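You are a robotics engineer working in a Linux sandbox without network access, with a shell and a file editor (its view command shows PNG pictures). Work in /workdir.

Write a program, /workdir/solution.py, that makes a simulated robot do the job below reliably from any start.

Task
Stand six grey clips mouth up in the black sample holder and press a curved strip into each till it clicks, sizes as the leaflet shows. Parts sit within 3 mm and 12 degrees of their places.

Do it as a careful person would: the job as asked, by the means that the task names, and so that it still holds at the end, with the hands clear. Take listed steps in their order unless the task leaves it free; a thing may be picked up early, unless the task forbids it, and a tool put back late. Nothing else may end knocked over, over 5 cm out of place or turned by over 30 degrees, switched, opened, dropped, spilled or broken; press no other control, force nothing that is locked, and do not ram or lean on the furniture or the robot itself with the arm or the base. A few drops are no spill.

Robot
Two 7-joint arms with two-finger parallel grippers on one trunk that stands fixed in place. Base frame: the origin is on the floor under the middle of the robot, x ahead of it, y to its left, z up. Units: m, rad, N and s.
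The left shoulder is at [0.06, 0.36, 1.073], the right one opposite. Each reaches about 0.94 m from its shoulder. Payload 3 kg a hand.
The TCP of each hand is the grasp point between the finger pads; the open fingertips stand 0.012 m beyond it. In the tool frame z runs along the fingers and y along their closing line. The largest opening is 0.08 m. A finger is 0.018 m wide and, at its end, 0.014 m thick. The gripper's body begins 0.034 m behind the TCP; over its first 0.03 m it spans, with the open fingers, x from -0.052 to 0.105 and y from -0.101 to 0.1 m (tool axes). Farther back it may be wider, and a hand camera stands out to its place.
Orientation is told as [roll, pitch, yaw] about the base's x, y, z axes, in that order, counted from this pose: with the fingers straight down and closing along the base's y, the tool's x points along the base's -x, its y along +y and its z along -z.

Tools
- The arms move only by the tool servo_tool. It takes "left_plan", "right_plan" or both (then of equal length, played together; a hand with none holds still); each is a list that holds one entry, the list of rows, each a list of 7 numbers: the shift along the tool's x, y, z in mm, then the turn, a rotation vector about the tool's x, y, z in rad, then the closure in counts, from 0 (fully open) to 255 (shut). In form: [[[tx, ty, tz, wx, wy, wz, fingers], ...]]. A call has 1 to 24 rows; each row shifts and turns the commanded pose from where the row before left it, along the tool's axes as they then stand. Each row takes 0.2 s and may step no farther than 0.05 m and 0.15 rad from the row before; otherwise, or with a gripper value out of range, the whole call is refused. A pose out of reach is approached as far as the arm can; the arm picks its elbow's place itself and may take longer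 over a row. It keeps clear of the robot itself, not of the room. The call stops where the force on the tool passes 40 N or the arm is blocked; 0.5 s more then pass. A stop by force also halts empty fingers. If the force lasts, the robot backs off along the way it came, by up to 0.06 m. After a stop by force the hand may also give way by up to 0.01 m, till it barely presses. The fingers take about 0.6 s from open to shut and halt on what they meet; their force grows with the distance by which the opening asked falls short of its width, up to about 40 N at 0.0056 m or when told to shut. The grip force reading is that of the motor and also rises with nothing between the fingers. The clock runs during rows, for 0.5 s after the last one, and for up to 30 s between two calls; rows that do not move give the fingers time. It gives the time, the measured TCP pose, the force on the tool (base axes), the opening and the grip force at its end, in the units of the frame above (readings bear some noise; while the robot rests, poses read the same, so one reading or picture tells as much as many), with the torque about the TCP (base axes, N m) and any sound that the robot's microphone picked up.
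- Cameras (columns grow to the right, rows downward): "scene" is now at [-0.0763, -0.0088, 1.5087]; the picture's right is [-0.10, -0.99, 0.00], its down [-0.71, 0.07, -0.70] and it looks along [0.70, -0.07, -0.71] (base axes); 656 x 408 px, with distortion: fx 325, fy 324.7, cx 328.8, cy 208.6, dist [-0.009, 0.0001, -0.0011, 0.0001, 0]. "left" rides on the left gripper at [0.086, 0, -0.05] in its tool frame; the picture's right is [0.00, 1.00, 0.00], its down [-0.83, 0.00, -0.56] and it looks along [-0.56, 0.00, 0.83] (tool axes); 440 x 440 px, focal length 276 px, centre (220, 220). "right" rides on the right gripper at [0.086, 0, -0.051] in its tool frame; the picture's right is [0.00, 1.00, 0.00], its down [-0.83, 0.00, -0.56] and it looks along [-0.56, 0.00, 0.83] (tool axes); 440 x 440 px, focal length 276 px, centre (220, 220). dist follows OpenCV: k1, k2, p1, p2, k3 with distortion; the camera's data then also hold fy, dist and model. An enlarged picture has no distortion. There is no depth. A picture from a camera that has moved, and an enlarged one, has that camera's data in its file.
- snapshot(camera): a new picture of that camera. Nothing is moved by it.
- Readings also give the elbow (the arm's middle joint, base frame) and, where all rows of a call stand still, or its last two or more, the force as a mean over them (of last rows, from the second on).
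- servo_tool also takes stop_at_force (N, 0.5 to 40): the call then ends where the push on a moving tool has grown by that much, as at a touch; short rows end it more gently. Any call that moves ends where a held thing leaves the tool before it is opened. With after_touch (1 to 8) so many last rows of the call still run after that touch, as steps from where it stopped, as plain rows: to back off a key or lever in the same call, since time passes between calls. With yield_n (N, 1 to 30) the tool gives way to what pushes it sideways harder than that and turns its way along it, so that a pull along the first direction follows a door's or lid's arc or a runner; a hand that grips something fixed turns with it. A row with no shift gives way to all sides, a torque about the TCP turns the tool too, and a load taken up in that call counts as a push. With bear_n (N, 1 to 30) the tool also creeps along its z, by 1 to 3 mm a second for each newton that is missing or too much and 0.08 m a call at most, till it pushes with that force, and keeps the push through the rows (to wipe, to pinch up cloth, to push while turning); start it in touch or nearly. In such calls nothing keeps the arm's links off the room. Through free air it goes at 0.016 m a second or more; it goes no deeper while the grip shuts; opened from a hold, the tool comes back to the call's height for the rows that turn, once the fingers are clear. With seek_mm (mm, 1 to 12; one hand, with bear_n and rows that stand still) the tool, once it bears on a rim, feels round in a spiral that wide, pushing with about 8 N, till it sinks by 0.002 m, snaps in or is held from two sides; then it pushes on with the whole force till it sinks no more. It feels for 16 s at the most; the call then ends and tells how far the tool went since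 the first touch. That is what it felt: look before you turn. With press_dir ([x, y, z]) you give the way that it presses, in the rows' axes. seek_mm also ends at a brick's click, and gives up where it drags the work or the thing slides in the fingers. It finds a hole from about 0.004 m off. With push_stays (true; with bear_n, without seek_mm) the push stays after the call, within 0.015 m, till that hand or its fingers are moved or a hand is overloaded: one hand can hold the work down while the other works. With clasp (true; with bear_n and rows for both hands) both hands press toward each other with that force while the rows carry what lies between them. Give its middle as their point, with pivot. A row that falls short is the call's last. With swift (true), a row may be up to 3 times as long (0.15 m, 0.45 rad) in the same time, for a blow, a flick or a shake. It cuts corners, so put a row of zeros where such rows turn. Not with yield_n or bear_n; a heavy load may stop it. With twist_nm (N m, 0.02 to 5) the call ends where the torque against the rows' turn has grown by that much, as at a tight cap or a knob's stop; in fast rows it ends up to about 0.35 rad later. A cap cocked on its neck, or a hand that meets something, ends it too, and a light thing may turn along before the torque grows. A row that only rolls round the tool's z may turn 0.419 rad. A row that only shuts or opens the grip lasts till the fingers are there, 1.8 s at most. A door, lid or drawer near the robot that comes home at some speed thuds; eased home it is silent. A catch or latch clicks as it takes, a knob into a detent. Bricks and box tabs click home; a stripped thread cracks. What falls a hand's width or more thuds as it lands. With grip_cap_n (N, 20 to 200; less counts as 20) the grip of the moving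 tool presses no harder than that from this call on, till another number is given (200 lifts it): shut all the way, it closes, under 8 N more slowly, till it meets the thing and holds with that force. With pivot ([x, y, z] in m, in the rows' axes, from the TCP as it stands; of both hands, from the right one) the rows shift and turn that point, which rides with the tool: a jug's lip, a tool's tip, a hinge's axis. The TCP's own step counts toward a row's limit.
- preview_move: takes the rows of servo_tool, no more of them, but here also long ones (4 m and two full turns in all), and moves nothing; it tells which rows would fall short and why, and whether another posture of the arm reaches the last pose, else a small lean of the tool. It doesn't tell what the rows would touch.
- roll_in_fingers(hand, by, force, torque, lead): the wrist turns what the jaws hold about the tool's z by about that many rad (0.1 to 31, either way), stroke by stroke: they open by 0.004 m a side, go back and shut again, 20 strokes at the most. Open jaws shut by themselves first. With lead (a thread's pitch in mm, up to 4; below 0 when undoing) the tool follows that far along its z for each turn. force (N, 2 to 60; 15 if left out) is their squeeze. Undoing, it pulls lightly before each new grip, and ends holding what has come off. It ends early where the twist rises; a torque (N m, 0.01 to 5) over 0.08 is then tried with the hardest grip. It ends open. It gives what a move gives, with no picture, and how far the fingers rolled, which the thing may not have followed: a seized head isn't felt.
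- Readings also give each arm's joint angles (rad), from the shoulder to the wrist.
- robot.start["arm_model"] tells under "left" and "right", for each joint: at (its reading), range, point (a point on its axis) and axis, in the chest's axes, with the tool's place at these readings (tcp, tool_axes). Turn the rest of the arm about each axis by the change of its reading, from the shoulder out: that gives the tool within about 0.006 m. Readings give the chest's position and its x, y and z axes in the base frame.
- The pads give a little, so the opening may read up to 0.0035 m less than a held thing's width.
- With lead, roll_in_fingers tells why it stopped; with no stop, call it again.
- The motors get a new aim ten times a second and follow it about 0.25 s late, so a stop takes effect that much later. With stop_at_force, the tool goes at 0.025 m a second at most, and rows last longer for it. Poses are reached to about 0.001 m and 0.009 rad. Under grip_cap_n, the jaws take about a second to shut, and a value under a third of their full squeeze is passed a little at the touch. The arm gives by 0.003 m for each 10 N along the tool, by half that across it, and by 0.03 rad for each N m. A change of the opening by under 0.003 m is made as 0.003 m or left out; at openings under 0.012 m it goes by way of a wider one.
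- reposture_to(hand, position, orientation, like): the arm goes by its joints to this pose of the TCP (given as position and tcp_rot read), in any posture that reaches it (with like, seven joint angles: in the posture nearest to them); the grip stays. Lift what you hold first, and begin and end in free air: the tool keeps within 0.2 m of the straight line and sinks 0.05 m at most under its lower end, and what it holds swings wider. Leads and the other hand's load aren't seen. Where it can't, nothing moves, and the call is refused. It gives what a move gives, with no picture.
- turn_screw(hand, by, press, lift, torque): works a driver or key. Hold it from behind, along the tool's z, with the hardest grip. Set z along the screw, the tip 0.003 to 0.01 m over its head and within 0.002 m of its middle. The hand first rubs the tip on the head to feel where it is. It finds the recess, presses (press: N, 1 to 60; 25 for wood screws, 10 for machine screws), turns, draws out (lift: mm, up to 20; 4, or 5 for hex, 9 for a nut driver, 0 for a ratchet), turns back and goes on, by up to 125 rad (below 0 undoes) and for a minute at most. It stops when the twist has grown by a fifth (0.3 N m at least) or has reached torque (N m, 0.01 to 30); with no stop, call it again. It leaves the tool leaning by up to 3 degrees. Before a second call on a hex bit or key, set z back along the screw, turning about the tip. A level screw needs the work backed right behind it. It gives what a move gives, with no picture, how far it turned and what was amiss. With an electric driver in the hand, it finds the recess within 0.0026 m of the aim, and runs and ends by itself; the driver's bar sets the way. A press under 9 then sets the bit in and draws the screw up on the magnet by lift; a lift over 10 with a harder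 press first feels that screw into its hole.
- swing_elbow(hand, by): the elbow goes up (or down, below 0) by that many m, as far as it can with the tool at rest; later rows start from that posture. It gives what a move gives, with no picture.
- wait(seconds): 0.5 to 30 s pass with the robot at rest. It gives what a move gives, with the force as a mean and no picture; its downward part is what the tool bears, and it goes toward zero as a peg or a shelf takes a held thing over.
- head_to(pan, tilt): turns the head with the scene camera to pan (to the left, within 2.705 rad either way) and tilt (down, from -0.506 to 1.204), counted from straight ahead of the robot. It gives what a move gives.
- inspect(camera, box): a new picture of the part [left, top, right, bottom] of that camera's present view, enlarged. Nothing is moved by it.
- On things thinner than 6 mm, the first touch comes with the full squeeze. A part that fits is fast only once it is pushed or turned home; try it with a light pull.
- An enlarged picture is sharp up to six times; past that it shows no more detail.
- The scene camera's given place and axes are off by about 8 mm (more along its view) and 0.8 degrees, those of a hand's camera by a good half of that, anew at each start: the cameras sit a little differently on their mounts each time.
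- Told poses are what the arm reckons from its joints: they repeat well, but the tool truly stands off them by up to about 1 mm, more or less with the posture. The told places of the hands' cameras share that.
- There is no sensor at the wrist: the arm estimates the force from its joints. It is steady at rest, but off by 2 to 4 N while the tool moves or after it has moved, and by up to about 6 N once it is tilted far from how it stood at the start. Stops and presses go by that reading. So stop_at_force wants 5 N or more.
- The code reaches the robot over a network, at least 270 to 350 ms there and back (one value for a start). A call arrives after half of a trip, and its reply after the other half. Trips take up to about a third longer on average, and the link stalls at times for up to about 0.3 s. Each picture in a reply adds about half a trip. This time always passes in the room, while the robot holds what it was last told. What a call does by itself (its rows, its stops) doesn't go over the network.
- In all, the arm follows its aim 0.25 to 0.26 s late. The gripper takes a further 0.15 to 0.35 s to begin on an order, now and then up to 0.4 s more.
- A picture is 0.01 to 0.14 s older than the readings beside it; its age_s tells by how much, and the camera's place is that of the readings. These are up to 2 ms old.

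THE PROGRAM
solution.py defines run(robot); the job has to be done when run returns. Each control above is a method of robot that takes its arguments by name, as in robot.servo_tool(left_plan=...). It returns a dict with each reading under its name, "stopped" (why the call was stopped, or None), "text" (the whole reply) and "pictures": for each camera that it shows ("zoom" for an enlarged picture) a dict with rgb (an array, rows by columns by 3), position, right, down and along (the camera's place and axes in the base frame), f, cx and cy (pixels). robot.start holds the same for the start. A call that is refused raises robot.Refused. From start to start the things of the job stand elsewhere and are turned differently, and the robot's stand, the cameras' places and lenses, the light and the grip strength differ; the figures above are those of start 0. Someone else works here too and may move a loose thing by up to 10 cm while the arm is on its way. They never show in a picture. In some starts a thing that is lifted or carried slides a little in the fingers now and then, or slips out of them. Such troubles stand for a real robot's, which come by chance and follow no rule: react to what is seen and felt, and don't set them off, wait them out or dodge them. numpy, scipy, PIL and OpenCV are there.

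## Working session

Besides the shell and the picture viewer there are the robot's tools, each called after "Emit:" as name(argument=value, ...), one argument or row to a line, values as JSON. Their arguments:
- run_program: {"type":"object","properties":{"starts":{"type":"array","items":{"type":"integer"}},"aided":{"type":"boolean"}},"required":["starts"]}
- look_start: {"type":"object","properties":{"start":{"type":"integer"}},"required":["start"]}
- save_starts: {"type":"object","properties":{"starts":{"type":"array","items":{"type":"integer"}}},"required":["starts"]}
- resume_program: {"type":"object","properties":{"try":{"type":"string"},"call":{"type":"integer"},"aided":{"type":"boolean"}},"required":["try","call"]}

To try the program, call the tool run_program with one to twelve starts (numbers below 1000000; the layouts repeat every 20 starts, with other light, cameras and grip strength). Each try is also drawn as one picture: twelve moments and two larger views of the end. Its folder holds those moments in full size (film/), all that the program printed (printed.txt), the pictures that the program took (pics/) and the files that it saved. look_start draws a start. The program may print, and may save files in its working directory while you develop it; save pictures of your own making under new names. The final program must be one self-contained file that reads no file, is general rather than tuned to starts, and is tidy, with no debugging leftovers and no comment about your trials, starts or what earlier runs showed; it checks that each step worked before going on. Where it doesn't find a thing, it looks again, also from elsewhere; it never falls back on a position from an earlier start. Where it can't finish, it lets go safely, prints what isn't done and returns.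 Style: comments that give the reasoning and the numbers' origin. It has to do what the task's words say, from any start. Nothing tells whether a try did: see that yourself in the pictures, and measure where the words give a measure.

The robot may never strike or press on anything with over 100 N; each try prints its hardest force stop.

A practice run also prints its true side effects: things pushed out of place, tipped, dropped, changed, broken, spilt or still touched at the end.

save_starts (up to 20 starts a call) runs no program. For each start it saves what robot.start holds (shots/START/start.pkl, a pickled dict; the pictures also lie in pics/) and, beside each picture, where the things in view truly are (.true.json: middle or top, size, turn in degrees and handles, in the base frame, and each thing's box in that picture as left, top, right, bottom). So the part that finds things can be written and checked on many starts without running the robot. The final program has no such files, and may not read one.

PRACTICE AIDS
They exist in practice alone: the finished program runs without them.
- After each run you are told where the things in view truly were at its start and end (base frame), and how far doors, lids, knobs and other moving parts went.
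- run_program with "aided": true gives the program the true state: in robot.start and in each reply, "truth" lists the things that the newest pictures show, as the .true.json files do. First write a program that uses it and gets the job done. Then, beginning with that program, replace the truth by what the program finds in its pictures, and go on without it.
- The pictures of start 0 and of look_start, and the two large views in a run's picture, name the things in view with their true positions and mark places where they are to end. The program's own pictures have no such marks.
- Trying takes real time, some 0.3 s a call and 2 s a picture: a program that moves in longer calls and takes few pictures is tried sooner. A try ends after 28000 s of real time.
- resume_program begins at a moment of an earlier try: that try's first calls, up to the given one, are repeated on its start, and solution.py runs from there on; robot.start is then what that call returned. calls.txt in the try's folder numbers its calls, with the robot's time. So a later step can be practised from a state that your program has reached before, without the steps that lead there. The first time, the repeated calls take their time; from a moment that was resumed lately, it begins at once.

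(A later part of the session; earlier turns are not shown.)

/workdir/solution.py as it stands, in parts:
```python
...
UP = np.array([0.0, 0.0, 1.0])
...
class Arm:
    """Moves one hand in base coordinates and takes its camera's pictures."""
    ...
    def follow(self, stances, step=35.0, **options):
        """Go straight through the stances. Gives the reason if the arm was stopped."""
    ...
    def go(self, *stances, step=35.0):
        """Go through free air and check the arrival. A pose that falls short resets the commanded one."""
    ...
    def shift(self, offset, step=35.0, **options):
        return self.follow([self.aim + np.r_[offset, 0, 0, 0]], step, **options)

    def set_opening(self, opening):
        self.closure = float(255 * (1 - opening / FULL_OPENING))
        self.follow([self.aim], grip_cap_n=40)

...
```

```bash
cd /workdir && cut -c1-260 runs/020_start1/out.txt | grep -v STOP
```

```text
  13.3 find_bench -> [ 609.62 -100.34  748.07] yaw 0.12 lim [-157.21 -369.99  137.02  189.84] mount [-3.17 -2.62 -4.51  0.15 -0.09 -0.39] (1.0s)
  21.7 read_rack -> [('l', -8), ('s', -44), ('m', -81), ('l', -117), ('s', -154), ('m', -189)] (2.9s)
  30.2 grey_patches -> 11 (0.3s)
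  41.0 examine -> [ 608.26 -307.24  745.07] => clip at [ 607.49 -306.98  747.02] up=[ 0. -0.  1.] yaw=47 q=0.89/329 rival 207 n=2 (3.3s)
  51.9 examine -> [679.91  48.4  745.07] => clip at [680.76  45.52 747.02] up=[-0.  0.  1.] yaw=-153 q=0.89/330 rival 200 n=2 (3.2s)
  62.6 examine -> [ 683.05 -132.09  745.07] => clip at [ 681.44 -133.32  747.02] up=[ 0. -0.  1.] yaw=25 q=0.87/322 rival 213 n=2 (4.1s)
  74.2 examine -> [ 668.52 -252.39  745.07] => clip at [ 667.12 -252.81  747.02] up=[0. 0. 1.] yaw=-56 q=0.92/379 rival 337 n=2 (3.2s)
  85.0 examine -> [ 548.15 -110.39  745.07] => clip at [ 548.69 -112.12  747.02] up=[-0.  0.  1.] yaw=-151 q=0.88/317 rival 185 n=2 (2.0s)
  94.6 examine -> [ 480.2  -199.53  745.07] => clip at [ 480.74 -199.73  747.02] up=[-0. -0.  1.] yaw=144 q=0.92/387 rival 181 n=2 (3.2s)
  94.6 next_move -> clip at [680.76  45.52 747.02] up=[-0.  0.  1.] yaw=-153: w=14.4 pick [680.2   46.61 761.23 -62.73 -24.     0.  ] to GOAL (0.1s)
 109.3   tries [-1.17  0.82  1.83]>[-1.  1.  2.] [-0.47 -0.28 -0.77]>[ 0.  0. -1.]
 109.3 align -> [-0.47 -0.28 -0.57] (0.0s)
 111.2 lower -> 16.8/16.6 F=[ 0.2 -0.5 -0.3] (0.0s)
 114.3 pick -> q=0.93 [679.58  50.14 747.02] w=13.3 dev [ 0.45  0.    0.04  0.   -0.3   0.  ] j [1.049, 1.199, -0.602, 1.141, 0.173, 1.016, 1.766] (0.1s)
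 120.8 lower -> 10.7/22.0 F=[ 0.  -0.4  0. ] foot z 0.3 (0.0s)
 121.8 feel_foot moved by [ 0.   -0.   -0.29  0.    0.    0.  ] free fit  q 0.93 F [-0.3 -1.4  3.7] w 13.3
 124.2 hover moved by [ 0.72  2.84  0.05  0.65 -0.25 -0.33] free fit [-0.04  0.99 -0.32] q 0.9 F [ 0.3 -3.4 -0.3] w 13.3
 131.5   tries [-0.69  0.65  0.18]>[0. 0. 0.]o [-1.09  0.45  0.28]>[-1.  1.  0.] [-0.19 -0.65  0.08]>[0. 0. 0.]o [-0.19 -0.65  0.08]>[ 0. -1.  0.]
 131.5 align -> [0.11 0.25 0.28] (0.0s)
 133.4 lower -> 2.9/13.8 F=[-0.5 -1.  -2. ] foot z 4.6 (0.0s)
 138.3 lower -> 12.5/22.0 F=[-1.7 -2.5 -0.1] foot z -0.2 (0.0s)
 139.4 feel_foot moved by [0.   0.   0.21 0.   0.   0.  ] free fit  q 0.9 F [-1.9 -2.7  2.4] w 13.3
 141.7 hover moved by [-0.31  1.44 -0.01 -0.05  0.01 -0.15] free fit [ 0.02 -0.38  0.12] q 0.92 F [ 0.2 -0.6  0. ] w 13.3
 152.8   tries [-1.02 -0.17  0.37]>[-1.  0.  0.] [-0.02  0.63 -0.03]>[0. 1. 0.] [-0.12 -0.57 -0.13]>[0. 0. 0.]o [-0.12 -0.47 -0.13]>[ 0. -1.  0.] [-0.12 -0.37 -0.13]>[0. 0. 0.]o [-0.22  0.53 -0.13]>[0. 1. 0.] [-0.22 -0.37 -0.03]>[0. 0. 0.]o
 152.8 align -> [-0.12 -0.87  0.17] (0.0s)
 155.0 lower -> 7.3/13.8 F=[ 0.3 -1.5 -1. ] foot z 0.3 (0.0s)
 159.2 seen_fitted -> clip 0 q=0.93 [-0.33 -0.15 -0.12  0.32 -0.18 -0.33] (0.1s)
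 159.2 next_move -> clip at [ 548.69 -112.12  747.02] up=[-0.  0.  1.] yaw=-151: w=4.4 pick [ 548.69 -112.12  760.52   29.     -0.     -0.  ] to [ 492.43 -105.58  760.52   60.12    0.      0.  ] (0.7s)
 166.8 align -> [-0.54 -0.04  0.12] (0.0s)
 168.5 lower -> 16.0/15.9 F=[-1.2 -1.2 -0.3] (0.0s)
 171.4 pick -> q=0.9 [ 547.65 -112.25  747.02] w=3.5 dev [-0.09  0.    0.02  0.    0.12  0.  ] j [0.353, 0.548, 0.101, 2.194, -0.145, 0.41, 0.066] (0.1s)
 176.9 lower -> 11.4/20.0 F=[-0.9 -2.  -1.4] foot z -8.0 (0.0s)
 181.2 next_move -> clip at [ 681.44 -133.32  747.02] up=[ 0. -0.  1.] yaw=25: w=4.4 pick [ 680.53 -133.74  760.52   24.65   -0.     -0.  ] to [ 667.48 -129.2   760.52  -89.88    0.      0.  ] (0.8s)
 188.1 align -> [-0.52  0.45 -0.48] (0.0s)
 190.0 lower -> 16.3/16.5 F=[-0.2 -0.9 -0.5] (0.0s)
 192.9 pick -> q=0.95 [ 680.66 -133.45  747.02] w=3.5 dev [-0.37  0.   -0.28  0.   -0.35  0.  ] j [0.269, 0.773, 0.086, 1.744, -0.108, 0.627, -0.014] (0.1s)
 201.2 lower -> 13.3/20.0 F=[-0.6 -1.1 -1. ] foot z -8.3 (0.0s)
 205.3 next_move -> clip at [ 667.48 -130.2   747.02] up=[0. 0. 1.] yaw=-90: w=14.4 pick [ 667.48 -130.2   760.32    0.12    0.      0.  ] to GOAL (0.0s)
 214.4   tries [-0.75  0.45 -0.58]>[0. 0. 0.]o
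 214.4 align -> [-0.45  0.15 -0.18] (0.0s)
 216.3 lower -> 15.6/16.2 F=[-0.1 -2.4 -1.8] (0.0s)
 219.2 pick -> q=0.9 [ 666.7  -131.77  747.02] w=13.3 dev [-0.45  0.   -0.58  0.   -0.17  0.  ] j [0.356, 0.742, 0.005, 1.799, -0.019, 0.593, 0.37] (0.1s)
 224.7 lower -> 12.7/22.0 F=[-3.1 -0.7 -0.7] foot z 0.0 (0.0s)
 225.7 feel_foot moved by [ 0.   -0.    0.02  0.    0.    0.  ] free fit  q 0.9 F [-3.6 -0.9  1.6] w 13.3
 228.0 hover moved by [ 0.63  0.37  0.01  0.12 -0.02  0.09] free fit [-0.02  0.55 -0.45] q 0.89 F [-1.8 -2.8 -1.3] w 13.3
 230.7   tries [-1.36 -0.06 -0.03]>[-1.  0.  0.]
 230.7 align -> [ 0.04 -0.16 -0.13] (0.0s)
 232.4 lower -> 3.0/13.8 F=[-0.7 -2.4  0.6] foot z 4.9 (0.0s)
 237.3 lower -> 12.5/22.0 F=[-2.2 -0.8  0.2] foot z 0.0 (0.0s)
 238.4 feel_foot moved by [-0. -0. -0.  0.  0.  0.] free fit  q 0.89 F [-2.6 -0.8  2.8] w 13.3
 240.6 hover moved by [ 0.    0.22  0.01  0.17 -0.07 -0.1 ] free fit [-0.02  0.41 -0.34] q 0.88 F [-1.5 -2.6  0.3] w 13.3
 247.9   tries [-0.78 -0.6  -0.04]>[-1.  0.  0.]o [ 0.52 -0.06  0.16]>[1. 0. 0.] [-0.58  0.14  0.06]>[0. 0. 0.]o [-1.08 -0.16 -0.24]>[-1.  0.  0.]
 247.9 align -> [-0.08 -0.16 -0.04] (0.0s)
 249.7 lower -> 3.1/13.8 F=[-0.8 -2.7 -1. ] foot z 4.7 (0.0s)
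 254.6 lower -> 12.3/22.0 F=[-1.2 -0.4 -0.6] foot z 0.0 (0.0s)
 255.7 feel_foot moved by [ 0.   -0.   -0.03  0.    0.    0.  ] free fit  q 0.88 F [-1.7 -0.5  1.9] w 13.3
 257.9 hover moved by [-0.45 -0.4   0.01 -0.1  -0.17  0.02] free fit [-0.01  0.28 -0.23] q 0.93 F [-1.2 -2.8  0.2] w 13.3
 261.4   tries [-0.17  0.6   0.38]>[0. 0. 0.]o
 261.4 align -> [-0.17  0.1   0.08] (0.0s)
 263.1 lower -> 1.6/13.8 F=[-1.1 -2.5  0.2] foot z 6.1 (0.0s)
 267.9 lower -> 11.7/22.0 F=[-2.5 -1.2  0.4] foot z -0.2 (0.0s)
 269.0 feel_foot moved by [0.  0.  0.2 0.  0.  0. ] free fit  q 0.93 F [-2.9 -1.5  2.8] w 13.3
 271.3 hover moved by [ 0.69  0.05  0.01 -0.15 -0.03 -0.11] free fit [-0.03  0.67 -0.55] q 0.89 F [-1.1 -2.2  0.4] w 13.3
 278.4   tries [-0.92  0.49 -0.23]>[-1.  0.  0.]o [ 0.18 -0.51  0.17]>[ 0. -1.  0.] [0.18 0.69 0.27]>[0. 0. 0.]o [0.18 0.49 0.07]>[0. 1. 0.]
 278.4 align -> [-0.12 -0.11 -0.13] (0.0s)
 280.1 lower -> 3.0/13.8 F=[-0.6 -2.6 -1.4] foot z 4.9 (0.0s)
 280.1 SETBACK the clip does not go into its socket q 0.89
 287.1 lower -> 12.0/20.0 F=[-0.4 -0.9  1.1] foot z -7.9 (0.0s)
 295.5 grey_patches -> 3 (0.3s)
 306.7 examine -> [569.58 -51.9  745.07] => clip at [569.66 -55.04 747.02] up=[0. 0. 1.] yaw=-90 q=0.92/371 rival 325 n=2 (3.0s)
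 306.7 next_move -> clip at [569.66 -55.04 747.02] up=[0. 0. 1.] yaw=-90: w=14.4 pick [569.66 -55.04 760.32   0.16  -0.    -0.  ] to GOAL (0.0s)
 319.2   tries [-0.89 -0.02  0.82]>[-1.  0.  1.] [ 0.21  0.98 -0.68]>[0. 1. 0.]
 319.2 align -> [ 0.01 -0.12 -0.48] (0.0s)
 321.1 lower -> 16.6/16.5 F=[ 0.8 -3.5  1.7] (0.0s)
 324.0 pick -> q=0.93 [568.76 -54.12 747.02] w=13.3 dev [-0.19  0.    0.02  0.   -0.19  0.  ] j [0.464, 0.63, 0.073, 2.025, -0.11, 0.487, 0.613] (0.1s)
 328.8 lower -> 10.9/22.0 F=[-1.1 -1.6  0.2] foot z 0.1 (0.0s)
 329.9 feel_foot moved by [-0.   -0.   -0.06  0.    0.    0.  ] free fit  q 0.93 F [-2.3 -2.4  5. ] w 13.3
 332.1 hover moved by [ 0.76 -0.02 -0.    0.3   0.1  -0.31] free fit [-0.01  0.22 -0.18] q 0.9 F [ 0.4 -1.1  0. ] w 13.3
 340.0   tries [-0.82  0.96  0.26]>[-1.  1.  0.] [-0.12 -0.54  0.26]>[ 0. -1.  0.] [0.18 0.86 0.16]>[0. 1. 0.] [-0.22 -0.54  0.06]>[ 0. -1.  0.] [0.08 0.36 0.26]>[0. 0. 0.]o
 340.0 align -> [0.28 0.16 0.06] (0.0s)
 342.2 lower -> 7.7/13.8 F=[-0.7 -0.8  0.2] foot z 0.0 (0.0s)
 346.4 seen_fitted -> clip 1 q=0.91 [ 0.2   0.42 -0.26 -0.54 -0.2  -0.04] (0.1s)
 346.4 next_move -> clip at [ 492.43 -105.58  747.02] up=[0. 0. 1.] yaw=-120: w=14.4 pick [ 491.56 -105.09  760.32  -29.88    0.      0.  ] to GOAL (0.0s)
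 354.1   tries [-0.89 -0.03  0.71]>[-1.  0.  0.]o
 354.1 align -> [ 0.31 -0.03  0.21] (0.0s)
 355.7 lower -> 16.3/15.8 F=[ 1.  -1.  -1.5] (0.0s)
 358.6 pick -> q=0.94 [ 492.82 -103.68  747.02] w=13.3 dev [ 0.33  0.    0.21  0.   -0.13  0.  ] j [0.569, 0.466, -0.028, 2.356, 0.012, 0.321, 1.052] (0.1s)
 364.0 lower -> 11.6/22.0 F=[-0.4 -0.1  0.1] foot z 0.1 (0.0s)
 365.1 feel_foot moved by [-0.   -0.   -0.08  0.    0.    0.  ] free fit  q 0.94 F [-1.8 -1.5  4.2] w 13.3
 367.3 hover moved by [ 0.78 -0.09  0.02  0.27  0.3   0.21] free fit [-0.03  1.09 -0.88] q 0.88 F [ 0.5 -2.4 -0.6] w 13.3
 370.0   tries [-1.43  0.32 -0.34]>[-1.  0.  0.]
 370.0 align -> [-0.03  0.02  0.06] (0.0s)
 371.7 lower -> 2.0/13.8 F=[-0.5 -2.2 -2. ] foot z 5.7 (0.0s)
 376.5 lower -> 11.9/22.0 F=[-0.7  0.   0.3] foot z 0.0 (0.0s)
 377.6 feel_foot moved by [ 0.   -0.    0.08  0.    0.    0.  ] free fit  q 0.88 F [-1.  -0.1  2.5] w 13.3
 379.8 hover moved by [ 0.31  0.08  0.02 -0.32 -0.03 -0.06] free fit [-0.03  0.88 -0.7 ] q 0.86 F [-0.4 -0.1  0. ] w 13.3
 382.6   tries [-0.87  0.27 -0.05]>[-1.  0.  0.]
 382.6 align -> [-0.01  0.17 -0.25] (0.0s)
 384.4 lower -> 2.2/13.8 F=[-1.3 -1.2 -1.6] foot z 5.9 (0.0s)
 389.3 lower -> 12.1/22.0 F=[ 0.2 -1.2  0.6] foot z 0.2 (0.0s)
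 390.4 feel_foot moved by [-0.   -0.   -0.11  0.    0.    0.  ] free fit  q 0.86 F [ 0.1 -0.5  3.1] w 13.3
 392.5 hover moved by [-0.25  0.66 -0.01  0.06  0.12  0.12] free fit [-0.01  0.31 -0.25] q 0.89 F [-0.6 -0.9 -1.3] w 13.3
 398.1   tries [-1.37  0.02 -0.43]>[-1.  0.  0.] [-0.17  0.72 -0.43]>[0. 1. 0.] [-0.07 -0.38 -0.43]>[0. 0. 0.]o
 398.1 align -> [ 0.03 -0.08 -0.33] (0.0s)
 399.9 lower -> 3.0/13.8 F=[ 1.1 -0.2 -2.4] foot z 5.1 (0.0s)
 404.7 lower -> 12.4/22.0 F=[-0.3 -1.1  0.4] foot z 0.0 (0.0s)
 405.8 feel_foot moved by [0.   0.   0.09 0.   0.   0.  ] free fit  q 0.89 F [-0.8 -1.5  2.3] w 13.3
 408.0 hover moved by [-0.02  0.26  0.01  0.17 -0.08  0.03] free fit [-0.    0.14 -0.11] q 0.88 F [ 0.  -2.2 -1.5] w 13.3
 418.9   tries [-0.66  1.09  0.29]>[0. 1. 0.]o [-0.56 -0.31 -0.31]>[-1.  0.  0.] [-0.6  -0.31 -0.31]>[0. 0. 0.]o [ 0.54 -0.71 -0.41]>[ 1. -1.  0.] [-1.06  0.89 -0.51]>[-1.  1.  0.] [-0.2  -0.71 -0.31]>[ 0. -1.  0.] [-0.    0.39 -0.41]>[0. 0. 0.]o
 418.9 align -> [-0.1  -0.01 -0.11] (0.0s)
 421.1 lower -> 7.8/13.8 F=[-0.9 -1.8  0.5] foot z 0.1 (0.0s)
 425.2 seen_fitted -> clip 2 q=0.88 [ 0.11  0.43 -0.16 -0.12 -0.15 -0.14] (0.1s)
 425.2 next_move -> clip at [ 667.12 -252.81  747.02] up=[0. 0. 1.] yaw=-56: w=14.4 pick [ 667.12 -252.81  760.32   33.77   -0.     -0.  ] to GOAL (0.0s)
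 434.0   tries [-0.91  0.45 -0.28]>[-1.  0.  0.]
 434.0 align -> [-0.01  0.25 -0.28] (0.0s)
 435.8 lower -> 16.2/16.3 F=[ 0.6 -0.9 -2.1] (0.0s)
 438.8 pick -> q=0.89 [ 666.76 -253.12  747.02] w=13.3 dev [ 0.36  0.   -0.18  0.    0.01  0.  ] j [0.016, 0.681, 0.154, 1.937, -0.187, 0.532, -0.291] (0.1s)
 444.4 lower -> 11.9/22.0 F=[-0.7  0.4 -0.1] foot z -0.0 (0.0s)
 445.5 feel_foot moved by [0.   0.   0.12 0.   0.   0.  ] free fit  q 0.89 F [-1.7  1.4  4.1] w 13.3
 447.8 hover moved by [ 0.88  0.88  0.07  0.35 -0.49  0.17] free fit [-0.    0.11 -0.09] q 0.88 F [-0.2 -0.9 -0.6] w 13.3
 450.5   tries [-0.97  1.31  0.12]>[-1.  1.  0.]
 450.5 align -> [ 0.03 -0.09  0.12] (0.0s)
 452.6 lower -> 7.8/13.8 F=[-2.1  0.1 -1. ] foot z -0.1 (0.0s)
 456.6 seen_fitted -> clip 3 q=0.85 [-0.25  0.4  -0.15 -0.24 -0.33 -0.4 ] (0.1s)
 456.6 next_move -> clip at [ 480.74 -199.73  747.02] up=[-0. -0.  1.] yaw=144: w=14.4 pick [ 480.74 -199.73  760.32  233.6     0.      0.  ] to GOAL (0.0s)
 471.1   tries [-0.01 -1.05  0.82]>[ 0. -1.  1.] [-0.91  0.95 -0.68]>[-1.  1.  0.]
 471.1 align -> [ 0.09 -0.25 -0.68] (0.0s)
 473.0 lower -> 16.5/16.7 F=[ 0.3 -3.5 -0.2] (0.0s)
 475.9 pick -> q=0.9 [ 483.62 -197.07  747.02] w=13.3 dev [-0.35  0.   -0.28  0.    0.12  0.  ] j [-0.518, 0.572, 0.733, 2.436, -0.979, 0.45, -3.014] (0.1s)
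 487.8 lower -> 11.8/22.0 F=[-2.4 -3.  -0.6] foot z 0.0 (0.0s)
 488.9 feel_foot moved by [-0.    0.    0.02  0.    0.    0.  ] free fit  q 0.9 F [-2.7 -3.1  1.8] w 13.3
 491.2 hover moved by [ 0.88  2.48 -0.    0.18 -0.05  0.21] free fit [-0.01  0.18 -0.15] q 0.87 F [-1.2 -0.8 -1.1] w 13.3
 494.6   tries [-0.39  0.31  0.68]>[0. 0. 0.]o
 494.6 align -> [-0.09  0.11  0.58] (0.0s)
 496.7 lower -> 7.5/13.8 F=[ 0.2 -1.8  0. ] foot z -0.3 (0.0s)
 501.0 seen_fitted -> clip 4 q=0.88 [-0.22  0.52 -0.16 -0.03 -0.19 -0.35] (0.1s)
 501.0 next_move -> clip at [ 607.49 -306.98  747.02] up=[ 0. -0.  1.] yaw=47: w=14.4 pick [ 607.49 -306.98  760.32  137.12    0.     -0.  ] to GOAL (0.0s)
 510.8   tries [-0.18  0.13 -1.08]>[ 0.  0. -1.]
 510.8 align -> [-0.08  0.03  0.02] (0.0s)
 512.5 lower -> 16.6/16.0 F=[ 1.1 -0.2 -0.3] (0.0s)
 515.9 pick -> q=0.92 [ 610.68 -307.89  747.02] w=13.3 dev [0.22 0.   0.12 0.   0.37 0.  ] j [-0.393, 0.62, 0.438, 2.154, -0.557, 0.476, -1.915] (0.1s)
 524.4 lower -> 13.5/22.0 F=[-1.1 -1.8 -1.5] foot z -0.1 (0.0s)
 525.4 feel_foot moved by [0.   0.   0.03 0.   0.   0.  ] free fit  q 0.92 F [-0.2 -2.3  1.1] w 13.3
 527.6 hover moved by [ 0.92  2.73 -0.03  0.03  0.12  0.12] free fit [-0.02  0.69 -0.55] q 0.86 F [-1.7 -0.6 -0.8] w 13.3
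 531.3   tries [-0.48  0.48  0.19]>[0. 0. 0.]o
 531.3 align -> [-0.26  0.28  0.19] (0.0s)
 532.9 lower -> 2.6/13.8 F=[-1.9 -1.   0.5] foot z 5.0 (0.0s)
 537.8 lower -> 12.3/22.0 F=[ 0.2 -3.4 -2.4] foot z 0.0 (0.0s)
 538.8 feel_foot moved by [0.   0.   0.01 0.   0.   0.  ] free fit  q 0.86 F [-0.5 -3.7  2.4] w 13.3
 541.2 hover moved by [-0.39  0.44 -0.    0.05  0.02  0.15] free fit [-0.01  0.31 -0.25] q 0.9 F [-0.9 -0.5 -0.4] w 13.3
 548.6   tries [-0.11  0.69 -0.32]>[0. 0. 0.]o [ 0.49 -0.11 -0.22]>[1. 0. 0.] [-0.41  0.19 -0.12]>[0. 0. 0.]o [-1.39  0.29  0.08]>[-1.  0.  0.]
 548.6 align -> [-0.21 -0.31 -0.12] (0.0s)
 550.7 lower -> 7.9/13.8 F=[-0.4  1.3 -1.7] foot z 0.0 (0.0s)
 554.8 seen_fitted -> clip 5 q=0.83 [ 0.18  0.17 -0.16 -0.15 -0.19 -0.23] (0.1s)
 554.8 next_move -> short strip at [712.12 -44.55 762.49] up=[-0.08  0.01  1.  ] yaw=0: w=7.4 pick [708.72 -44.64 774.56   0.32  -3.41   0.33] to GOAL (0.1s)
 561.5 align -> [-0.01  0.27  0.11] (0.0s)
 563.3 lower -> 19.9/19.4 F=[-1.6 -1.4 -0.1] (0.0s)
 566.3 pick -> q=0.99 [709.79 -45.64 762.49] w=6.7 dev [ 0.2   0.    0.15  0.   -0.    0.  ] j [0.433, 0.881, 0.03, 1.504, -0.079, 0.705, 0.504] (0.1s)
 571.7 lower -> 12.5/22.0 F=[-0.9 -2.4 -0.5] foot z -0.1 (0.0s)
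 572.8 feel_foot moved by [ 0.   -0.    0.09  0.    0.    0.  ] free fit  q 0.99 F [-1.  -2.6  2. ] w 6.7
 575.2 hover moved by [ 1.27 -0.46  0.07  1.2  -0.05 -0.01] free fit [-0.81 -0.02  0.58] q 0.93 F [-1.4 -1.  -1.1] w 6.7
 582.3   tries [0.13 0.44 0.39]>[0. 0. 0.]o [0.46 0.28 0.59]>[1. 1. 0.] [-1.37 -0.66  0.59]>[-1.  0.  0.]o [-0.17 -1.16  0.49]>[ 0. -1.  0.]
 582.3 align -> [0.03 0.01 0.69] (0.0s)
 583.7 lower -> 0.4/3.5 F=[-1.1 -1.5  4. ] foot z 14.0 (0.0s)
 586.4 lower -> 0.1/15.0 F=[ 0.4 -1.4 -1.5] foot z 13.9 (0.0s)
 593.0 lower -> 12.8/22.0 F=[ 0.3 -1.5 -1.1] foot z 0.1 (0.0s)
 594.0 feel_foot moved by [-0.    0.   -0.08  0.    0.    0.  ] free fit  q 0.94 F [ 0.  -2.1  1.1] w 6.7
 596.4 hover moved by [-0.5  -0.    0.03 -0.23 -1.72  0.1 ] free fit [-0.69 -0.02  0.53] q 0.91 F [ 0.3 -1.2  0.1] w 6.7
 608.0   tries [0.51 0.96 0.5 ]>[0. 1. 0.]o [ 0.26 -0.28  0.6 ]>[ 0. -1.  0.] [0.46 0.62 0.7 ]>[0. 0. 0.]o [0.56 0.62 0.9 ]>[1. 1. 0.] [-0.69 -0.08  0.6 ]>[0. 0. 0.]o [-0.79 -0.08  0.4 ]>[-1.  0.  0.] [ 0.16 -0.38  0.5 ]>[0. 0. 0.]o
 608.0 align -> [-0.09 -0.08  0.2 ] (0.0s)
 609.9 lower -> 0.9/4.0 F=[ 1.4  0.1 -2.4] foot z 14.0 (0.0s)
 612.4 lower -> 0.0/15.0 F=[ 1.6  0.1 -2.7] foot z 13.9 (0.0s)
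 619.2 lower -> 12.7/22.0 F=[-0.9 -0.8  0. ] foot z -0.0 (0.0s)
 620.2 feel_foot moved by [ 0.   -0.    0.06  0.    0.    0.  ] free fit  q 0.95 F [-0.9 -1.   2.4] w 6.7
 622.5 hover moved by [-0.22  0.58  0.02  0.02 -1.23 -0.03] free fit [-0.06 -0.    0.05] q 1.0 F [-1.4 -0.9  0.2] w 6.7
 626.0   tries [0.53 0.82 0.45]>[0. 1. 0.]o
 626.0 align -> [0.43 0.12 0.75] (0.0s)
 627.5 lower -> 2.6/3.4 F=[-1.2 -1.3  0.3] foot z 11.7 (0.0s)
 630.9 lower -> 8.6/15.0 F=[-1.5 -0.9  0.4] foot z 3.0 (0.0s)
 639.9 HEARD snap
 639.9 press_home -> True F=[-5.7 -4.6 22. ] foot z 0.7 (0.0s)
 644.3 seen_fitted -> short strip 0 q=0.99 [ 1.27 -0.27  0.64 -0.01  3.79 -0.01] (0.0s)
 644.3 next_move -> short strip at [ 712.21 -154.15  762.66] up=[-0.05 -0.02  1.  ] yaw=-1: w=7.4 pick [ 708.43 -153.77  775.38   -1.29   -4.93   -1.32] to GOAL (0.1s)
 651.9   tries [1.08 2.11 0.02]>[1. 2. 0.]
 651.9 align -> [-0.02  0.51 -0.18] (0.0s)
 653.7 lower -> 18.6/19.3 F=[ 0.5 -2.6  1.2] (0.0s)
 656.6 pick -> q=0.98 [ 709.96 -153.44  762.66] w=6.7 dev [-0.35  0.   -0.28  0.   -0.18  0.  ] j [0.311, 0.759, 0.003, 1.74, -0.068, 0.56, 0.375] (0.1s)
 662.6 lower -> 13.9/22.0 F=[ 0.5 -1.  -0.7] foot z -0.0 (0.0s)
 663.6 feel_foot moved by [0.   0.   0.02 0.   0.   0.  ] free fit  q 0.98 F [ 0.3 -1.   1.7] w 6.7
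 665.9 hover moved by [0.22 0.03 0.05 0.55 0.98 0.22] free fit [-0.46 -0.01  0.32] q 1.0 F [ 0.6 -1.9  0.6] w 6.7
 675.6   tries [0.69 2.02 0.42]>[0. 2. 0.]o [ 0.29 -0.38  0.12]>[ 0. -1.  0.] [0.39 0.92 0.22]>[0. 1. 0.] [ 1.09 -0.38 -0.08]>[ 1. -1.  0.] [-0.41  0.82 -0.18]>[0. 1. 0.] [-0.11 -0.48 -0.28]>[ 0. -1.  0.] [-0.21  0.92 -0.38]>[0. 1. 0.]
 675.6 align -> [-0.41 -0.18 -0.08] (0.0s)
 677.4 lower -> 1.3/4.3 F=[ 2.  -1.9  0.4] foot z 13.7 (0.0s)
 680.5 lower -> 4.2/15.0 F=[ 0.4 -1.   1. ] foot z 9.8 (0.0s)
 687.0 lower -> 13.7/22.0 F=[-0.3 -2.7 -1.3] foot z -0.3 (0.0s)
 688.1 feel_foot moved by [-0.   -0.    0.28  0.    0.    0.  ] free fit  q 0.94 F [-0.4 -3.   0.9] w 6.7
 690.4 hover moved by [-0.95 -0.85  0.03 -0.2  -2.47  0.18] free fit [ 0.61  0.02 -0.47] q 0.96 F [-1.2 -3.   0.3] w 6.7
 701.5   tries [ 0.16  2.35 -0.26]>[0. 2. 0.] [-0.18  0.41 -0.17]>[0. 1. 0.] [-0.18 -0.65 -0.17]>[0. 0. 0.]o [ 0.46 -1.19 -0.26]>[ 1. -1.  0.] [-0.54  0.05 -0.36]>[0. 0. 0.]o [-0.98  0.31 -0.17]>[-1.  1.  0.] [-0.54 -0.95 -0.26]>[ 0. -1.  0.]o
 701.5 align -> [ 0.82 -0.15 -0.67] (0.0s)
 703.3 lower -> 5.4/4.9 F=[ 0.1 -1.7 -0.4] foot z 10.2 (0.0s)
 705.9 lower -> 0.1/15.0 F=[ 1.1 -2.6 -0.1] foot z 10.1 (0.0s)
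 712.6 lower -> 12.3/22.0 F=[-2.  -2.6  1.2] foot z 0.3 (0.0s)
 713.6 feel_foot moved by [-0.   -0.   -0.31  0.    0.    0.  ] free fit  q 0.94 F [-2.2 -2.7  3.3] w 6.7
 715.8 hover moved by [ 0.44  0.15  0.01 -0.09 -0.93 -0.17] free fit [ 0.13  0.   -0.1 ] q 0.92 F [ 0.4 -3.4 -0.2] w 6.7
 726.8   tries [-0.01  1.81  0.2 ]>[0. 2. 0.] [ 0.5   0.26 -0.1 ]>[1. 1. 0.] [-0.81 -0.49 -0.2 ]>[-1.  0.  0.]o [ 0.39 -0.59 -0.4 ]>[ 0. -1.  0.] [ 0.39 -0.59 -0.3 ]>[0. 0. 0.]o [-0.    0.36 -0.  ]>[0. 1. 0.] [-0.1  -0.64  0.1 ]>[0. 0. 0.]o
 726.8 align -> [-0.11 -0.59  0.2 ] (0.0s)
 728.6 lower -> 0.6/4.0 F=[ 0.3 -2.4 -1. ] foot z 14.2 (0.0s)
 731.1 lower -> -0.2/15.0 F=[-1.  -3.5 -1.3] foot z 14.2 (0.0s)
 737.7 lower -> 12.7/22.0 F=[-0.5 -0.8 -1.2] foot z -0.0 (0.0s)
 738.8 feel_foot moved by [0.   0.   0.03 0.   0.   0.  ] free fit  q 0.88 F [-0.7 -0.9  1.1] w 6.7
 741.0 hover moved by [ 0.11 -0.08 -0.01 -0.13  0.11  0.16] free fit [ 0.3   0.01 -0.24] q 0.92 F [-1.  -1.9 -0.3] w 6.7
 744.6   tries [ 0.52  1.6  -0.13]>[0. 2. 0.]o
 744.6 align -> [-0.08 -0.1  -0.33] (0.0s)
 746.2 lower -> 1.3/4.5 F=[-0.7 -3.3  4.6] foot z 14.0 (0.0s)
 748.8 lower -> 2.3/15.0 F=[-0.3 -2.7 -0.2] foot z 9.5 (0.0s)
 755.8 lower -> 13.8/22.0 F=[ 0.1 -1.3 -2. ] foot z 0.1 (0.0s)
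 756.9 feel_foot moved by [-0.   0.  -0.1  0.   0.   0. ] free fit  q 0.89 F [-0.2 -1.2  0.2] w 6.7
 759.1 hover moved by [ 0.63  0.06  0.02 -0.01  1.79 -0.01] free fit [-0.57 -0.02  0.43] q 0.92 F [ 0.1 -2.6 -1.3] w 6.7
 769.6   tries [-0.14  1.3  -0.31]>[0. 1. 0.] [-0.24  0.75 -0.22]>[0. 1. 0.] [-0.54 -0.35 -0.22]>[0. 0. 0.]o [ 0.26 -0.45  0.08]>[ 0. -1.  0.] [ 0.46  0.75 -0.12]>[0. 1. 0.]o [ 0.16 -0.35 -0.22]>[ 0. -1.  0.] [ 0.36  0.75 -0.12]>[0. 1. 0.]
 769.6 align -> [ 0.16 -0.45 -0.12] (0.0s)
 771.5 lower -> 1.2/4.3 F=[-1.5 -2.1 -0.2] foot z 13.9 (0.0s)
 774.1 lower -> 0.1/15.0 F=[-0.3 -2.4 -1.6] foot z 13.9 (0.0s)
 775.8 SETBACK the strip does not click into its clip q 0.92
 785.7 read_rack -> [('l', -8), ('s', -10), ('m', -81), ('l', -117), ('m', -189)] (1.3s)
 790.5 grey_patches -> 2 (0.2s)
 801.4 examine -> [666.55 -69.93 745.07] => short strip at [668.7  -68.98 742.97] up=[ 0.95  0.04 -0.3 ] yaw=-4 q=0.86/112 rival 55 n=2 (1.7s)
 801.4 next_move -> short strip at [668.7  -68.98 742.97] up=[ 0.95  0.04 -0.3 ] yaw=-4: NONE (0.1s)
 801.4 SETBACK no short strip is found that the hand can take q 0.86/112 rival 55 n=2
 801.4 next_move -> short strip at [668.7  -68.98 742.97] up=[ 0.95  0.04 -0.3 ] yaw=-4: NONE (0.1s)
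 801.4 SETBACK no short strip is found that the hand can take q 0.86/112 rival 55 n=2
 801.4 ABORT setbacks
 801.4 END
```

```bash
cd /workdir && for d in runs/0*; do echo "$d $(wc -l < $d/printed.txt 2>/dev/null) $(ls $d | tr '\n' ' ' | cut -c1-100)"; done | head -40; grep -l "0\.2\b\|lattice\|fine" dev/e*.py; grep -v "tries\|lower\|align\|feel_foot\|hover" runs/020_start3/out.txt | grep -v "STOP\|examine" | cut -c1-200 | tail -32
```

```text
runs/002_start1  pics 
runs/003_start0 2 calls.txt film film.png pics printed.txt solution.py 
runs/004_start0 60 calls.txt film film.png pics printed.txt solution.py 
runs/005_start0 64 calls.txt film film.png pics printed.txt solution.py 
runs/006_start0 1 calls.txt film film.png log.pkl pics printed.txt solution.py 
runs/007_start0 39 calls.txt film film.png log.pkl pics printed.txt solution.py 
runs/008_start0 5 calls.txt film film.png log.pkl pics printed.txt solution.py 
runs/009_start0 54 calls.txt film film.png log.pkl pics printed.txt solution.py x.npy 
runs/009_start11 54 calls.txt film film.png log.pkl pics printed.txt solution.py x.npy 
runs/010_start0 32 calls.txt film film.png log.pkl pics printed.txt solution.py 
runs/011_start0 3 calls.txt film film.png log.pkl out.txt pics printed.txt solution.py 
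runs/012_start0 0 calls.txt film film.png log.pkl out.txt pics printed.txt solution.py 
runs/013_start0 0 calls.txt film film.png log.pkl out.txt pics printed.txt solution.py 
runs/014_start12 0 calls.txt film film.png log.pkl out.txt pics printed.txt solution.py 
runs/014_start13 0 calls.txt film film.png log.pkl out.txt pics printed.txt solution.py 
runs/014_start15 0 calls.txt film film.png log.pkl out.txt pics printed.txt solution.py 
runs/014_start18 0 calls.txt film film.png log.pkl out.txt pics printed.txt solution.py 
runs/014_start19 0 calls.txt film film.png log.pkl out.txt pics printed.txt solution.py 
runs/014_start2 0 calls.txt film film.png log.pkl out.txt pics printed.txt solution.py 
runs/014_start3 0 calls.txt film film.png log.pkl out.txt pics printed.txt solution.py 
runs/014_start4 0 calls.txt film film.png log.pkl out.txt pics printed.txt solution.py 
runs/014_start5 0 calls.txt film film.png log.pkl out.txt pics printed.txt solution.py 
runs/014_start8 0 calls.txt film film.png log.pkl out.txt pics printed.txt solution.py 
runs/015_start0 0 calls.txt film film.png log.pkl out.txt pics printed.txt solution.py 
runs/016_start20 0 calls.txt film film.png log.pkl out.txt pics printed.txt solution.py 
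runs/016_start21 0 calls.txt film film.png log.pkl out.txt pics printed.txt solution.py 
runs/017_start0 13 calls.txt film film.png log.pkl out.txt pics printed.txt solution.py 
runs/018_start0 0 calls.txt film film.png log.pkl out.txt pics printed.txt solution.py 
runs/019_start1 0 calls.txt film film.png log.pkl out.txt pics printed.txt solution.py 
runs/019_start3 0 calls.txt film film.png log.pkl out.txt pics printed.txt solution.py 
runs/020_start1 0 calls.txt film film.png log.pkl out.txt pics printed.txt solution.py 
runs/020_start3 0 calls.txt film film.png log.pkl out.txt pics printed.txt solution.py 
dev/e1.py
dev/e2.py
dev/e3.py
dev/e4.py
dev/e5.py
dev/e6.py
dev/e7.py
dev/e8.py
dev/e9.py
 238.9 next_move -> clip at [ 588.19 -142.19  747.1 ] up=[-0.  0.  1.] yaw=-149: w=14.4 pick [ 588.19 -142.19  760.4   -58.71   -0.      0.  ] to GOAL (0.0s)
 252.2 pick -> q=0.86 [ 586.71 -142.62  747.1 ] w=13.7 dev [ 0.18  0.   -0.1   0.    0.04  0.  ] j [0.485, 0.585, -0.084, 2.117, 0.098, 0.445, 1.351] (0.1s)
 285.0 seen_fitted -> clip 2 q=0.86 [ 0.36  0.37 -0.22 -0.56  0.2  -0.08] (0.1s)
 285.0 next_move -> clip at [ 664.01 -252.3   747.1 ] up=[-0.  0.  1.] yaw=-57: w=14.4 pick [ 664.01 -252.3   760.4    32.76   -0.      0.  ] to GOAL (0.0s)
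 297.1 pick -> q=0.79 [ 664.42 -252.5   747.1 ] w=13.9 dev [ 0.14  0.   -0.    0.   -0.01  0.  ] j [-0.014, 0.682, 0.185, 1.941, -0.222, 0.534, -0.25] (0.1s)
 356.8 seen_fitted -> clip 3 q=0.86 [ 0.34 -0.1  -0.28 -0.28  0.02 -0.21] (0.1s)
 356.8 next_move -> clip at [ 800.75 -240.16  747.1 ] up=[-0. -0.  1.] yaw=100: w=14.4 pick [ 801.56 -240.01  761.68  190.28   16.      0.  ] to GOAL (0.1s)
 374.8 pick -> q=0.79 [ 799.17 -238.28  747.1 ] w=13.4 dev [-0.18  0.    0.24  0.   -0.05  0.  ] j [-0.276, 1.04, 0.522, 1.477, -0.81, 0.546, -2.7] (0.1s)
 432.2 SETBACK the clip does not go into its socket q 0.85
 447.7 grey_patches -> 2 (0.3s)
 458.2 next_move -> clip at [ 667.58 -155.08  747.1 ] up=[-0.  0.  1.] yaw=-90: w=14.4 pick [ 667.58 -155.08  760.4    -0.2    -0.      0.  ] to GOAL (0.0s)
 472.8 pick -> q=0.85 [ 667.49 -155.79  747.1 ] w=13.9 dev [0.04 0.   0.5  0.   0.36 0.  ] j [0.251, 0.733, 0.075, 1.824, -0.093, 0.59, 0.4] (0.1s)
 525.8 seen_fitted -> clip 4 q=0.83 [-0.13  0.54 -0.23  0.13  0.03 -0.2 ] (0.1s)
 525.8 next_move -> clip at [637.24  43.08 747.1 ] up=[-0.  0.  1.] yaw=-107: w=14.4 pick [637.24  43.08 760.4  -17.38  -0.     0.  ] to GOAL (0.0s)
 536.9 pick -> q=0.85 [636.58  42.45 747.1 ] w=13.9 dev [-1.03  0.    0.1   0.   -0.14  0.  ] j [0.586, 0.887, 0.026, 1.524, -0.037, 0.726, 0.944] (0.1s)
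 559.8 SETBACK the right arm was stopped: stopped in row 4 (right hand): the held thing left the tool; the commanded pose is now the measured one q 0.83
 559.8 OFF [ 710.3  -190.2   791.9    -0.52    0.4     0.17] want [ 712.04 -190.02  777.79   -0.21    0.11    0.15] [0.195, 0.764, 0.065, 1.691, -0.063, 0.695, 0.3] 0.0 
 565.7 grey_patches -> 5 (0.2s)
 576.2 next_move -> clip at [ 696.01 -189.19  755.1 ] up=[-0.  0.  1.] yaw=-90: w=14.4 pick [ 696.01 -189.19  768.4    -0.34   -0.      0.  ] to GOAL (0.0s)
 591.3 pick -> q=0.86 [ 695.77 -189.65  755.1 ] w=13.4 dev [ 0.09  0.   -0.1   0.    0.03  0.  ] j [0.201, 0.752, 0.066, 1.758, -0.08, 0.628, 0.319] (0.1s)
 631.6 seen_fitted -> clip 5 q=0.83 [-0.31  0.51 -0.26  0.01 -0.    0.2 ] (0.1s)
 631.6 unreachable [712. -10. 870.   0.   0.   0.]
 631.6 next_move -> short strip at [810.84 -46.45 762.8 ] up=[-0.04  0.01  1.  ] yaw=0: w=7.4 pick [808.   -46.54 774.84   0.4   -5.48   0.32] to GOAL (0.0s)
 642.7 pick -> q=0.96 [811.61 -46.27 762.8 ] w=6.7 dev [-0.22  0.    0.16  0.    0.02  0.  ] j [0.382, 1.274, 0.044, 0.768, -0.089, 1.012, 0.44] (0.1s)
 729.6 SETBACK the strip does not click into its clip q 0.85
 738.5 read_rack -> [('l', -10), ('m', -82), ('l', -117), ('s', -154), ('m', -188)] (0.7s)
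 742.8 grey_patches -> 1 (0.2s)
 753.7 unreachable [650.  44. 870.   0.  44.  -0.]
 753.7 next_move -> short strip at [732.25 -14.04 745.8 ] up=[-0.98 -0.08  0.16] yaw=-70: w=7.4 pick [736.29 -16.11 761.33 -44.06  12.35  -4.76] to [591.9   43.14 758.05 -29.72   0.    -0.  ] (0.3s)
 775.7 SETBACK the short strip is no longer where it was q 0.82
 775.7 ABORT setbacks
 775.7 ENDbash: runs/002_start1/printed.txt: No such file or directory
```

```bash
cd /workdir && cat > dev/e13.py <<'E'
def run(robot):
    np.set_printoptions(suppress=True,linewidth=250,precision=2)
    idle=Arm(robot,'left'); idle.go(np.array([400,420,1050,0,0,0.]))
    A=Arm(robot,'right'); A.set_opening(0)
    base=np.array([710.2,-110.2,830.2,0.1,0.1,0.1])
    A.go(base)
    def sweep(name,axis,step,n):
        rows=[]
        for k in [*range(1,n+1),*range(n-1,-1,-1)]:
            s=base.copy(); s[axis]+=k*step; A.follow([s]); rows.append(np.r_[k*step,A.stance-base,np.array(A.reply['right_joint angles'])])
        print(name); 
        for r in rows: print(r[:7],np.round(r[7:]*1000).astype(int))
    sweep('y',1,0.2,14); sweep('x',0,0.2,14); sweep('roll',5,0.15,10)
    print('zero')
    for k in range(4): A.follow([base]); print(A.stance-base)
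    print('descents')
    for k in range(8):
        b=base+[0.13*k,0.13*k,0,0,0,0]
        A.follow([b]); s0=A.stance; A.shift(-4*UP,2,stop_at_force=6); s1=A.stance; A.shift(-8*UP,2,stop_at_force=6); print(s0-b,s1-s0,A.stance-s0)
E
cat src/[a-d]_*.py dev/e13.py > solution.py
```

```text
(no output)
```

Emit:
run_program(
  starts=[1],
)

```text
start 1: the program ran to its end; ended at 126 s after 107 calls; force stops 0; side effects: none; picture: runs/021_start1/film.png
truly, at the start (base frame, m): upright grey clip middle [0.608, -0.306, 0.747], turned 47.0 degrees; upright grey clip middle [0.682, -0.133, 0.747], turned 25.0 degrees; upright grey clip middle [0.481, -0.199, 0.747], turned 143.0 degrees; upright grey clip middle [0.667, -0.252, 0.747], turned -56.0 degrees; upright grey clip middle [0.68, 0.046, 0.747], turned -153.0 degrees; upright grey clip middle [0.548, -0.111, 0.747], turned -151.0 degrees; short sample strip middle [0.712, -0.154, 0.762], turned -90.0 degrees; short sample strip middle [0.712, -0.046, 0.762], turned -90.0 degrees; medium sample strip middle [0.717, -0.19, 0.765], turned -90.0 degrees; medium sample strip middle [0.717, -0.082, 0.765], turned -90.0 degrees; long sample strip middle [0.725, -0.01, 0.768], turned -90.0 degrees; long sample strip middle [0.725, -0.118, 0.768], turned -90.0 degrees; ink pad middle [0.41, -0.598, 0.828], turned -180.0 degrees; white sample box lid flap middle [0.495, 0.16, 0.741], turned to 0.0 degrees (shut 90.0, open 0.0); white sample box right lid wing middle [0.379, 0.252, 0.741], turned to 0.0 degrees (shut 90.0, open 0.0); white sample box lid middle [0.495, 0.256, 0.741], turned to 0.0 degrees (shut 90.0, open 0.0)
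truly, at the end (base frame, m): upright grey clip middle [0.608, -0.306, 0.747], turned 47.0 degrees; upright grey clip middle [0.682, -0.133, 0.747], turned 25.0 degrees; upright grey clip middle [0.481, -0.199, 0.747], turned 143.0 degrees; upright grey clip middle [0.667, -0.252, 0.747], turned -56.0 degrees; upright grey clip middle [0.68, 0.046, 0.747], turned -153.0 degrees; upright grey clip middle [0.548, -0.111, 0.747], turned -151.0 degrees; short sample strip middle [0.712, -0.154, 0.762], turned -90.0 degrees; short sample strip middle [0.712, -0.046, 0.762], turned -90.0 degrees; medium sample strip middle [0.717, -0.19, 0.765], turned -90.0 degrees; medium sample strip middle [0.717, -0.082, 0.765], turned -90.0 degrees; long sample strip middle [0.725, -0.01, 0.768], turned -90.0 degrees; long sample strip middle [0.725, -0.118, 0.768], turned -90.0 degrees; leaflet middle [0.844, -0.13, 0.873], turned -90.0 degrees; white sample box right side middle [0.369, 0.462, 0.741], turned to 0.0 degrees (shut 90.0, open 0.0); white sample box right back ear middle [0.369, 0.357, 0.741], turned to 0.0 degrees (shut 90.0, open 0.0); white sample box middle [0.495, 0.462, 0.741], turned -180.0 degrees
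truly, parts that move: white sample box lid flap turns from 90 (shut) to 0 (open) degrees: 0 at the start, 0 to 0 on the way, 0 at the end; white sample box right lid wing turns from 90 (shut) to 0 (open) degrees: 0 at the start, 0 to 0 on the way, 0 at the end; white sample box lid turns from 90 (shut) to 0 (open) degrees: 0 at the start, 0 to 0 on the way, 0 at the end; white sample box right side turns from 90 (shut) to 0 (open) degrees: 0 at the start, 0 to 0 on the way, 0 at the end; white sample box right back ear turns from 90 (shut) to 0 (open) degrees: 0 at the start, 0 to 0 on the way, 0 at the end; white sample box back wall turns from 90 (shut) to 0 (open) degrees: -0 at the start, -0 to -0 on the way, -0 at the end
  789  421]
[ 0.45 -0.5  -0.2  -0.7   0.02 -0.21  0.42] [ 267  756  115 1599  -99  789  421]
[ 0.6  -0.5  -0.2  -0.7   0.02 -0.21  0.42] [ 267  756  115 1599  -99  789  421]
[ 0.75 -0.5  -0.2  -0.7   0.02 -0.21  0.42] [ 267  756  115 1599  -99  789  421]
[ 0.9  -0.6  -0.2  -0.7   0.01  0.3   0.99] [ 258  757  122 1595  -91  794  410]
[ 1.05 -0.5  -0.3  -0.7   0.01  0.19  0.99] [ 258  757  122 1595  -91  794  410]
[ 1.2  -0.5  -0.3  -0.7   0.01  0.19  0.99] [ 258  757  122 1595  -91  794  410]
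[ 1.35 -0.4  -0.3  -0.6   0.01  0.07  1.5 ] [ 253  756  127 1600  -84  785  403]
[ 1.5  -0.5  -0.4  -0.6   0.01  0.07  1.5 ] [ 253  756  127 1600  -84  787  405]
[ 1.35 -0.5  -0.4  -0.7   0.01  0.07  1.5 ] [ 253  756  127 1600  -84  787  405]
[ 1.2  -0.5  -0.4  -0.7   0.01  0.07  1.5 ] [ 253  756  127 1600  -84  787  405]
[ 1.05 -0.6  -0.4  -0.7   0.01  0.3   0.99] [ 260  757  122 1595  -91  794  410]
[ 0.9  -0.5  -0.3  -0.7   0.01  0.19  0.99] [ 260  757  122 1595  -91  794  410]
[ 0.75 -0.5  -0.3  -0.7   0.01  0.19  0.99] [ 260  757  122 1595  -91  794  410]
[ 0.6   0.   -0.1  -0.8  -0.1   0.01  0.59] [ 265  757  117 1593  -96  792  419]
[ 0.45 -0.2   0.   -0.5  -0.1   0.01  0.59] [ 265  757  117 1595  -96  792  417]
[ 0.3  -0.2   0.   -0.5  -0.1   0.01  0.59] [ 265  757  117 1595  -96  792  417]
[ 0.15 -0.1   0.1  -0.5  -0.1   0.13  0.07] [ 271  759  113 1590 -101  801  422]
[ 0.   -0.1   0.1  -0.5  -0.1   0.13  0.07] [ 271  759  113 1590 -101  801  424]
zero
[-0.1   0.1  -0.5  -0.1   0.13  0.07]
[-0.2   0.1  -0.5  -0.1   0.13  0.07]
[-0.2   0.1  -0.5  -0.1   0.13  0.07]
[-0.2   0.1  -0.5  -0.1   0.13  0.07]
descents
[-0.1   0.1  -0.5  -0.1   0.13  0.07] [ 0.  -0.2 -3.7  0.   0.   0. ] [  0.3   0.  -12.2   0.    0.    0. ]
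[-0.63 -0.53 -1.2  -0.1   0.13  0.07] [ 0.4  0.5 -3.2  0.   0.   0. ] [  0.2   0.5 -11.8   0.    0.    0. ]
[-0.56 -0.16 -1.   -0.1   0.13  0.07] [ 0.1  0.3 -3.4  0.   0.   0. ] [  0.2   0.2 -11.8   0.    0.    0. ]
[-0.89 -0.29 -0.9  -0.1   0.13  0.07] [ 0.2 -0.1 -3.3  0.   0.   0. ] [  0.3   0.3 -11.6   0.    0.    0. ]
[-0.82  0.58 -1.1  -0.1   0.13  0.07] [ 0.2 -0.1 -3.4  0.   0.   0. ] [  0.2  -0.1 -11.4   0.    0.    0. ]
[-1.05  0.05 -1.4  -0.1   0.13  0.07] [ 0.2  0.3 -3.6  0.   0.   0. ] [  0.7   0.2 -11.    0.    0.    0. ]
[-0.68  0.22 -0.6  -0.1   0.13  0.07] [ 0.1 -0.2 -3.4  0.   0.   0. ] [  0.1  -0.2 -11.6   0.    0.    0. ]
[-1.01  0.69 -1.2  -0.1   0.13  0.07] [ 0.4 -0.1 -3.2  0.   0.   0. ] [  0.2   0.  -11.3   0.    0.    0. ]
```

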